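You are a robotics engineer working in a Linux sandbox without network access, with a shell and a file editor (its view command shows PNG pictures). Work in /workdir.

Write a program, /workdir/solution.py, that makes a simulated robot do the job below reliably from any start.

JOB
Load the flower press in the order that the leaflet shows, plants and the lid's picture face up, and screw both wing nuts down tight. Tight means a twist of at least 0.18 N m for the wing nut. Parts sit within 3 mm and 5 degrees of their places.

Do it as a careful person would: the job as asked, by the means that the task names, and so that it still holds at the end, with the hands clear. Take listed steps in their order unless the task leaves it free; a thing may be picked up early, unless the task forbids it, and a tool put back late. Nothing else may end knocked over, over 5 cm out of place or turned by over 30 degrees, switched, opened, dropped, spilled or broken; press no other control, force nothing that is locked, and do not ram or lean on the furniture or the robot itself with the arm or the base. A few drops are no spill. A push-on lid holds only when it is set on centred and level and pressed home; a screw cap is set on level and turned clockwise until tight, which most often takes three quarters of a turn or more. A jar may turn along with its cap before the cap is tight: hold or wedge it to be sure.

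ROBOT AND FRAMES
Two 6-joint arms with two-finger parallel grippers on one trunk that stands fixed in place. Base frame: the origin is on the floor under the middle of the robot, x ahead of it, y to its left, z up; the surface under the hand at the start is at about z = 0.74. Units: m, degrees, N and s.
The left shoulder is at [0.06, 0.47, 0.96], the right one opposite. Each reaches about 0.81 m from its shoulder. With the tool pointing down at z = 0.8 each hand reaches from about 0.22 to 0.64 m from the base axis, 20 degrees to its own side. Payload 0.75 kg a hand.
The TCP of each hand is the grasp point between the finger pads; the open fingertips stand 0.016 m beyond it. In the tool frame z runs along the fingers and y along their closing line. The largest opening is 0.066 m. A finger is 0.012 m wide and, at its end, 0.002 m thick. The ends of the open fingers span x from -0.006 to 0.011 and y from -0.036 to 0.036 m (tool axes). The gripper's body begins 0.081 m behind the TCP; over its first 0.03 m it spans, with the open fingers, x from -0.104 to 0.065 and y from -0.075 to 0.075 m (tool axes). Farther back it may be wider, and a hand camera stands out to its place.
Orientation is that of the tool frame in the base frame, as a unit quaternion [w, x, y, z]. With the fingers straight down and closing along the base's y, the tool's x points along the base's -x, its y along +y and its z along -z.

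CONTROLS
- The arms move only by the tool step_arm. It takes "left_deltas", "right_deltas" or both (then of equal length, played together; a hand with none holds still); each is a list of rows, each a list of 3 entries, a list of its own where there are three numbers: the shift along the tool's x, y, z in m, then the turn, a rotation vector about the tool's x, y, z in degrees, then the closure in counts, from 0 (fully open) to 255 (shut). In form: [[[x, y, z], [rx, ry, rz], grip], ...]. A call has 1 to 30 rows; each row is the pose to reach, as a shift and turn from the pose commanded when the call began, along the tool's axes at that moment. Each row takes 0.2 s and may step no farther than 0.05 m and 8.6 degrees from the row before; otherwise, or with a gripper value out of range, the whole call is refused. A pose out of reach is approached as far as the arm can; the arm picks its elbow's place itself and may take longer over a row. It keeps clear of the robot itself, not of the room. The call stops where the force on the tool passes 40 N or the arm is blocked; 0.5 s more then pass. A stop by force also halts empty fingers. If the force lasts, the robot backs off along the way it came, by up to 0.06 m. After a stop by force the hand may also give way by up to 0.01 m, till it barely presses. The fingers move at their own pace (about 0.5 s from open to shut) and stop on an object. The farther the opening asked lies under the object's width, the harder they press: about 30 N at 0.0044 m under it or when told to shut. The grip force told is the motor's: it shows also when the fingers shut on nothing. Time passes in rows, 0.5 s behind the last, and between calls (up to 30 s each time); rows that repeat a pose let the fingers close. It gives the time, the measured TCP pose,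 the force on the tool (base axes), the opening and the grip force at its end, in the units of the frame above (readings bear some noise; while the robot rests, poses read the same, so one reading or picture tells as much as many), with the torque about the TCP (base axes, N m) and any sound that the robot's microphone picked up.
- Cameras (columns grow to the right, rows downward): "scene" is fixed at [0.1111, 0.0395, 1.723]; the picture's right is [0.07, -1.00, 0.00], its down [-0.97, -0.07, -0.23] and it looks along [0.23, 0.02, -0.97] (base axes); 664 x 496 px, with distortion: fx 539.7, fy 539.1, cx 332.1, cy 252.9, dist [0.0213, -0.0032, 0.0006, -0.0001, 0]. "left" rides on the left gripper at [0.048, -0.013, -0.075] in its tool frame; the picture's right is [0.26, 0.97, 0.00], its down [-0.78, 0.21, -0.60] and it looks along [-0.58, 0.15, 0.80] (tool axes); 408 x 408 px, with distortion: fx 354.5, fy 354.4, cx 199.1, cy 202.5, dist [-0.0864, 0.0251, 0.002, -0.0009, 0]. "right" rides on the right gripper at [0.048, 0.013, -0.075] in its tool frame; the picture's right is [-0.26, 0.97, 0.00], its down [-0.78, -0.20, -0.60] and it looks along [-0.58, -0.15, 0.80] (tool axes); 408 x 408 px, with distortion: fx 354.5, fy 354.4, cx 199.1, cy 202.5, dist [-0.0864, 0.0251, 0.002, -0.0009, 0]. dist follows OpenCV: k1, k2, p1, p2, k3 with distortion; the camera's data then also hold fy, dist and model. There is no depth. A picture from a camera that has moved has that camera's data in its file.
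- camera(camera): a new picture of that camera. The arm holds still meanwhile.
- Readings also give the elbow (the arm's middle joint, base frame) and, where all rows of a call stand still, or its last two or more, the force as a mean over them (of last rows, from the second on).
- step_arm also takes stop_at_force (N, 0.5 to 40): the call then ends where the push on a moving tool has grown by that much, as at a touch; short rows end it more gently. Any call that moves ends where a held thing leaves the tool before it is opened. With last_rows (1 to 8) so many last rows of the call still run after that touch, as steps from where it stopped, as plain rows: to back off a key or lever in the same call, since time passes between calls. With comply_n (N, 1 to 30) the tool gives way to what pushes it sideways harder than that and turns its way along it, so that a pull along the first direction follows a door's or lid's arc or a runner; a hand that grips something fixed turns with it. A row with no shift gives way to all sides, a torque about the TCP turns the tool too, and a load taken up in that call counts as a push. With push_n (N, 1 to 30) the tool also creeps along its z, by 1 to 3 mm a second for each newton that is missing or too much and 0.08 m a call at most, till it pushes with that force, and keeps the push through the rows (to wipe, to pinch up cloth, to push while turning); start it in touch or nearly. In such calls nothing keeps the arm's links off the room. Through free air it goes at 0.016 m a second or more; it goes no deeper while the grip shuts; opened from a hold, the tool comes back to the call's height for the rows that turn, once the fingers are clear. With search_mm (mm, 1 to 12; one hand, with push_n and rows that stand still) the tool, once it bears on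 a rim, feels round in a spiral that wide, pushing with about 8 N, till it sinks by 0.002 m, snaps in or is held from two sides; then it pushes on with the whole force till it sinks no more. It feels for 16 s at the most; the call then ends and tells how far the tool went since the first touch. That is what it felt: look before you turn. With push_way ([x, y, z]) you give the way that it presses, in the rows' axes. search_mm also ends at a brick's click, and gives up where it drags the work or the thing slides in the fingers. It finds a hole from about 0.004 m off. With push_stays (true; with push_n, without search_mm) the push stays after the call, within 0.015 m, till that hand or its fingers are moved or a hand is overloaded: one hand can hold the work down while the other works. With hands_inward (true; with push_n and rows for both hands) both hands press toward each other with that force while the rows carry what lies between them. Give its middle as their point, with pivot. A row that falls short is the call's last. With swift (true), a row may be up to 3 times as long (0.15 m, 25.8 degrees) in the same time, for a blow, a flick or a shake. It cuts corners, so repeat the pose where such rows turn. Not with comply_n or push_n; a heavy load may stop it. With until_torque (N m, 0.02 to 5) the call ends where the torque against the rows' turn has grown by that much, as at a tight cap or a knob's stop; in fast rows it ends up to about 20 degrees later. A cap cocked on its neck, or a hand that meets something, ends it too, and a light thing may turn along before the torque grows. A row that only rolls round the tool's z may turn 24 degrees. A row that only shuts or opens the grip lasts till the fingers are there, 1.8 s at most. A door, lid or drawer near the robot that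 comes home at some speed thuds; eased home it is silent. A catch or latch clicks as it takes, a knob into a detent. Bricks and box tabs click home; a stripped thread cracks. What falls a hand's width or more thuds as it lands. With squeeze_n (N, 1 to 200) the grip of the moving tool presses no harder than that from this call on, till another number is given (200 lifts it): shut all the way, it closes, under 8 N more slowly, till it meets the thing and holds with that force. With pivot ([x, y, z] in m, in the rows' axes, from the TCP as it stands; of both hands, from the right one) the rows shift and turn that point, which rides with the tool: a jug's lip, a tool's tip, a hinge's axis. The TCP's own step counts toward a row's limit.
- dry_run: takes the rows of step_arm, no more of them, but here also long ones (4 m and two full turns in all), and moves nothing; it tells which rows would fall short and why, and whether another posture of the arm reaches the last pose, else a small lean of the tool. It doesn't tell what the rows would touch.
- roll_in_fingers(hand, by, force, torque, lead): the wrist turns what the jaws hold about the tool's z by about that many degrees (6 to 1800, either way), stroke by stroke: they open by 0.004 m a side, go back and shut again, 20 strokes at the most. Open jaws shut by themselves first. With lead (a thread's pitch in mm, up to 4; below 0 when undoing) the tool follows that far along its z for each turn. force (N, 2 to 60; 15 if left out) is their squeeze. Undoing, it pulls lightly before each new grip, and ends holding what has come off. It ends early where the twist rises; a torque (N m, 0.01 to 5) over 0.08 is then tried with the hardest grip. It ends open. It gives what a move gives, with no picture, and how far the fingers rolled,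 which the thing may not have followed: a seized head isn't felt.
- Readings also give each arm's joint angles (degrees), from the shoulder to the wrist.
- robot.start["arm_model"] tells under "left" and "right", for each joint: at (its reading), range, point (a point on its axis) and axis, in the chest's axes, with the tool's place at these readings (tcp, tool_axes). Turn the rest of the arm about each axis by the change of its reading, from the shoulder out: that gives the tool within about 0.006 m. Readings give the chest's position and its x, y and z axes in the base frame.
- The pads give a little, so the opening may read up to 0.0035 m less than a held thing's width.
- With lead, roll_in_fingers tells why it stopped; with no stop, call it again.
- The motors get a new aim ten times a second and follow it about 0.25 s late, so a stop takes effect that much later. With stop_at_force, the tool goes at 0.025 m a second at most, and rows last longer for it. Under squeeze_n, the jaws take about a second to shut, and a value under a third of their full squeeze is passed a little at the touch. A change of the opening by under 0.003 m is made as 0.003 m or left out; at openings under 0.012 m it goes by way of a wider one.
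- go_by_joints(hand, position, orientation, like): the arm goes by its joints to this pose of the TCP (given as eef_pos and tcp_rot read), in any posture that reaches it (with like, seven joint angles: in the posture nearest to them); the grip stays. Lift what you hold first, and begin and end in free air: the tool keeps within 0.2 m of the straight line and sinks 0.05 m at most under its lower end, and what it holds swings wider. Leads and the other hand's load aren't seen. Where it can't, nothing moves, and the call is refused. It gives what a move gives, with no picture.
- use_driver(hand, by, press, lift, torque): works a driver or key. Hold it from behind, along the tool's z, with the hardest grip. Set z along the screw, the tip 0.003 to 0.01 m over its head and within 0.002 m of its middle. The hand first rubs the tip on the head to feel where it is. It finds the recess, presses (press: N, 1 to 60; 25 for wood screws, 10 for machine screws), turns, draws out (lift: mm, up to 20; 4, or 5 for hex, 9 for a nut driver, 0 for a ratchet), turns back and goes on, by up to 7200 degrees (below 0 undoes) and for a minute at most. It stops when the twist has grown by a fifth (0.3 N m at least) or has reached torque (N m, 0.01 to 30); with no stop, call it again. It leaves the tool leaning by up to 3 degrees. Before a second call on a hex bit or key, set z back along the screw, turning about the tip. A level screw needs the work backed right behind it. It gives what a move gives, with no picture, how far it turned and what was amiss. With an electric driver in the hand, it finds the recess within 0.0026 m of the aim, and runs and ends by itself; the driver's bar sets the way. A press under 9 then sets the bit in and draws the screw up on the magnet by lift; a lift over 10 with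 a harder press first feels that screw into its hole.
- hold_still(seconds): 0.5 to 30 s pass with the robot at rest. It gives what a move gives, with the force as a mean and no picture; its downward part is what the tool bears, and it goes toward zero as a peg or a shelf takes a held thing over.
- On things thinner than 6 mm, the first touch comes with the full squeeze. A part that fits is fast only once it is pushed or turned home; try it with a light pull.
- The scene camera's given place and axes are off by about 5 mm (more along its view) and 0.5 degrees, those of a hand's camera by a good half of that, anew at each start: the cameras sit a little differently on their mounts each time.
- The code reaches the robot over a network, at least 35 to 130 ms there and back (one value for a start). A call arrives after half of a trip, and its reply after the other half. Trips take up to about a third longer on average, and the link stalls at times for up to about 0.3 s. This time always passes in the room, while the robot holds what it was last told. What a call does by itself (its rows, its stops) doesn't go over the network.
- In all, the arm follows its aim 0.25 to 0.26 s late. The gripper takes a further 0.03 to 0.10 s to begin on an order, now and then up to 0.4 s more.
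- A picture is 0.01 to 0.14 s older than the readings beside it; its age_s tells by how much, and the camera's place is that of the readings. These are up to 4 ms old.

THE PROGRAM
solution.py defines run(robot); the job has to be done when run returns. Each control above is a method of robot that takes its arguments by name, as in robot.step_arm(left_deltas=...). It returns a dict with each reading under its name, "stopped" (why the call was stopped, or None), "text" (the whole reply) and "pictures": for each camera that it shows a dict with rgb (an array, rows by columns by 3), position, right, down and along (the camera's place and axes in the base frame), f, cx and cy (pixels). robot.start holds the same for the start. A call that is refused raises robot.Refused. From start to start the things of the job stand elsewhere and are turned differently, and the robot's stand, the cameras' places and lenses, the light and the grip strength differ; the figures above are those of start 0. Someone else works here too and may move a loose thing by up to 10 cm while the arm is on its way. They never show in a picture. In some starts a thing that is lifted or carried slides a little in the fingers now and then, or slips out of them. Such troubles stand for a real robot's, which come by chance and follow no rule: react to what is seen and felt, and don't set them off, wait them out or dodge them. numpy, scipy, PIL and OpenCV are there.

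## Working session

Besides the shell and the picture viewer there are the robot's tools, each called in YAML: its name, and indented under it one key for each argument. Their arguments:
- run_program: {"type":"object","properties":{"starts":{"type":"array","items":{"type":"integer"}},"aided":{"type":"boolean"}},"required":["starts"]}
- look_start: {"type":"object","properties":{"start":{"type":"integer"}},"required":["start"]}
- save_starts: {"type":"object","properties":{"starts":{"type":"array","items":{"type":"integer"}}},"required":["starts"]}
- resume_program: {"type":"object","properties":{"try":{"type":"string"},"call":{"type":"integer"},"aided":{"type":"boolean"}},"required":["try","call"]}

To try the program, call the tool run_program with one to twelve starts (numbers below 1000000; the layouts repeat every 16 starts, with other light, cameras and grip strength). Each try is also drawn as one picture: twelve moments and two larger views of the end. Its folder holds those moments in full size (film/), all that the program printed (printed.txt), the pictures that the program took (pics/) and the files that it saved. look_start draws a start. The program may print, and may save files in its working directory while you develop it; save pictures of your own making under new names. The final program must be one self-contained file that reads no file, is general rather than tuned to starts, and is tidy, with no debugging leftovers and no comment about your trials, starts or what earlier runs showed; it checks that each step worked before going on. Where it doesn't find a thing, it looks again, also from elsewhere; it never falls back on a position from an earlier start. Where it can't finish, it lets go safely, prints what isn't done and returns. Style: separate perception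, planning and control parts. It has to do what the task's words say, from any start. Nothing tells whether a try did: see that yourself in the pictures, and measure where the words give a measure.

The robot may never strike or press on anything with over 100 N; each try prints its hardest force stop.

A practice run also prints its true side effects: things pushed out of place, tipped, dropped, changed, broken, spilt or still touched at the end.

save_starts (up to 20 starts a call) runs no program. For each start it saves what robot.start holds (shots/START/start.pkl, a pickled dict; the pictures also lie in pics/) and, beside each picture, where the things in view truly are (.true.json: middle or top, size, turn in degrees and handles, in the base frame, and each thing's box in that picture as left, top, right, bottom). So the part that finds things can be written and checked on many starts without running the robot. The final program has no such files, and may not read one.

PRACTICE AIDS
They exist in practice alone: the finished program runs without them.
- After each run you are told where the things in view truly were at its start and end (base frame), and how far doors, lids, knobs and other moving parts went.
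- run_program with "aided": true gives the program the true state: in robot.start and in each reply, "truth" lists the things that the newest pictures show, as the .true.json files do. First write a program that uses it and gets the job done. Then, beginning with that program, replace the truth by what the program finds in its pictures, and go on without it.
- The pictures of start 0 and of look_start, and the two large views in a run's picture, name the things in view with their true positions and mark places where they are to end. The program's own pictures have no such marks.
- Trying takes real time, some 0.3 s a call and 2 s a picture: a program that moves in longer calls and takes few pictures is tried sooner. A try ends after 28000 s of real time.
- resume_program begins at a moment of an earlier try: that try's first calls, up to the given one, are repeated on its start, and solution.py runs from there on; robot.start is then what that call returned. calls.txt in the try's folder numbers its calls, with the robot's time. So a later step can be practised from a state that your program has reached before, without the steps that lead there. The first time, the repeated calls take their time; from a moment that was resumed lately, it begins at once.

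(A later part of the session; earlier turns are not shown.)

View /workdir/view/m.png

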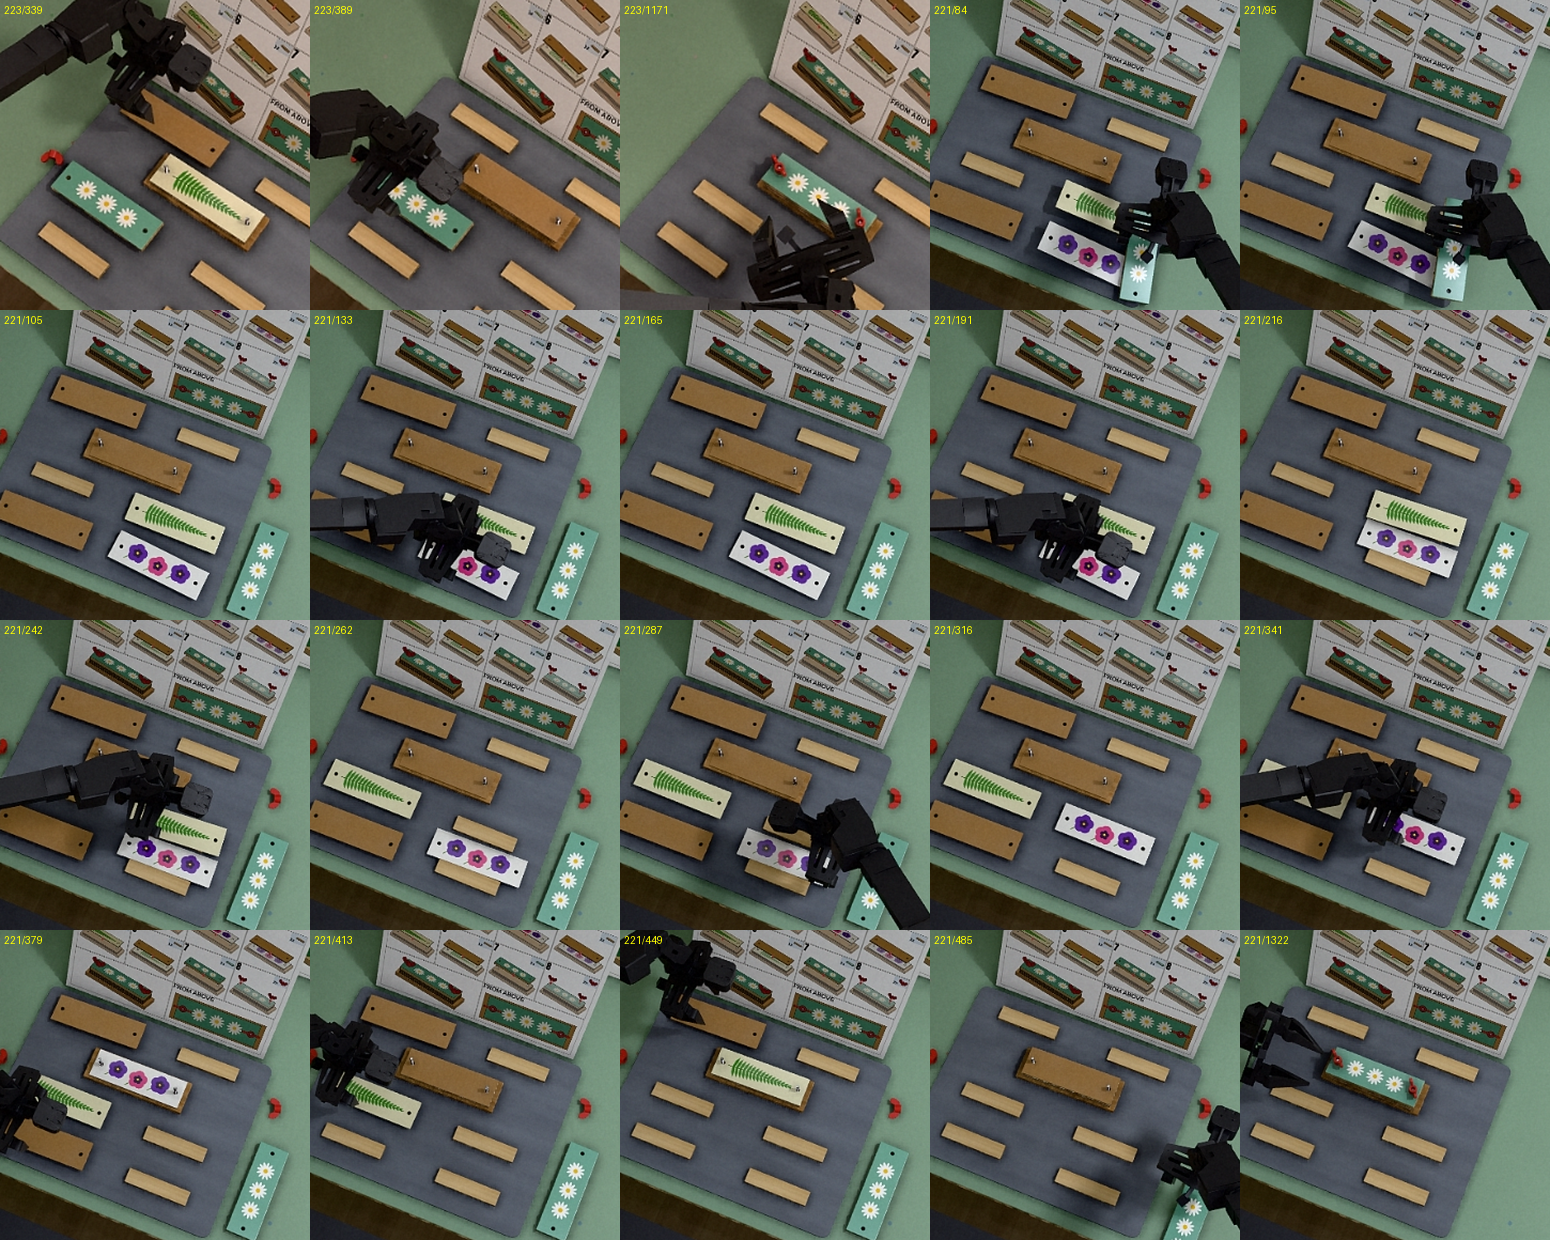

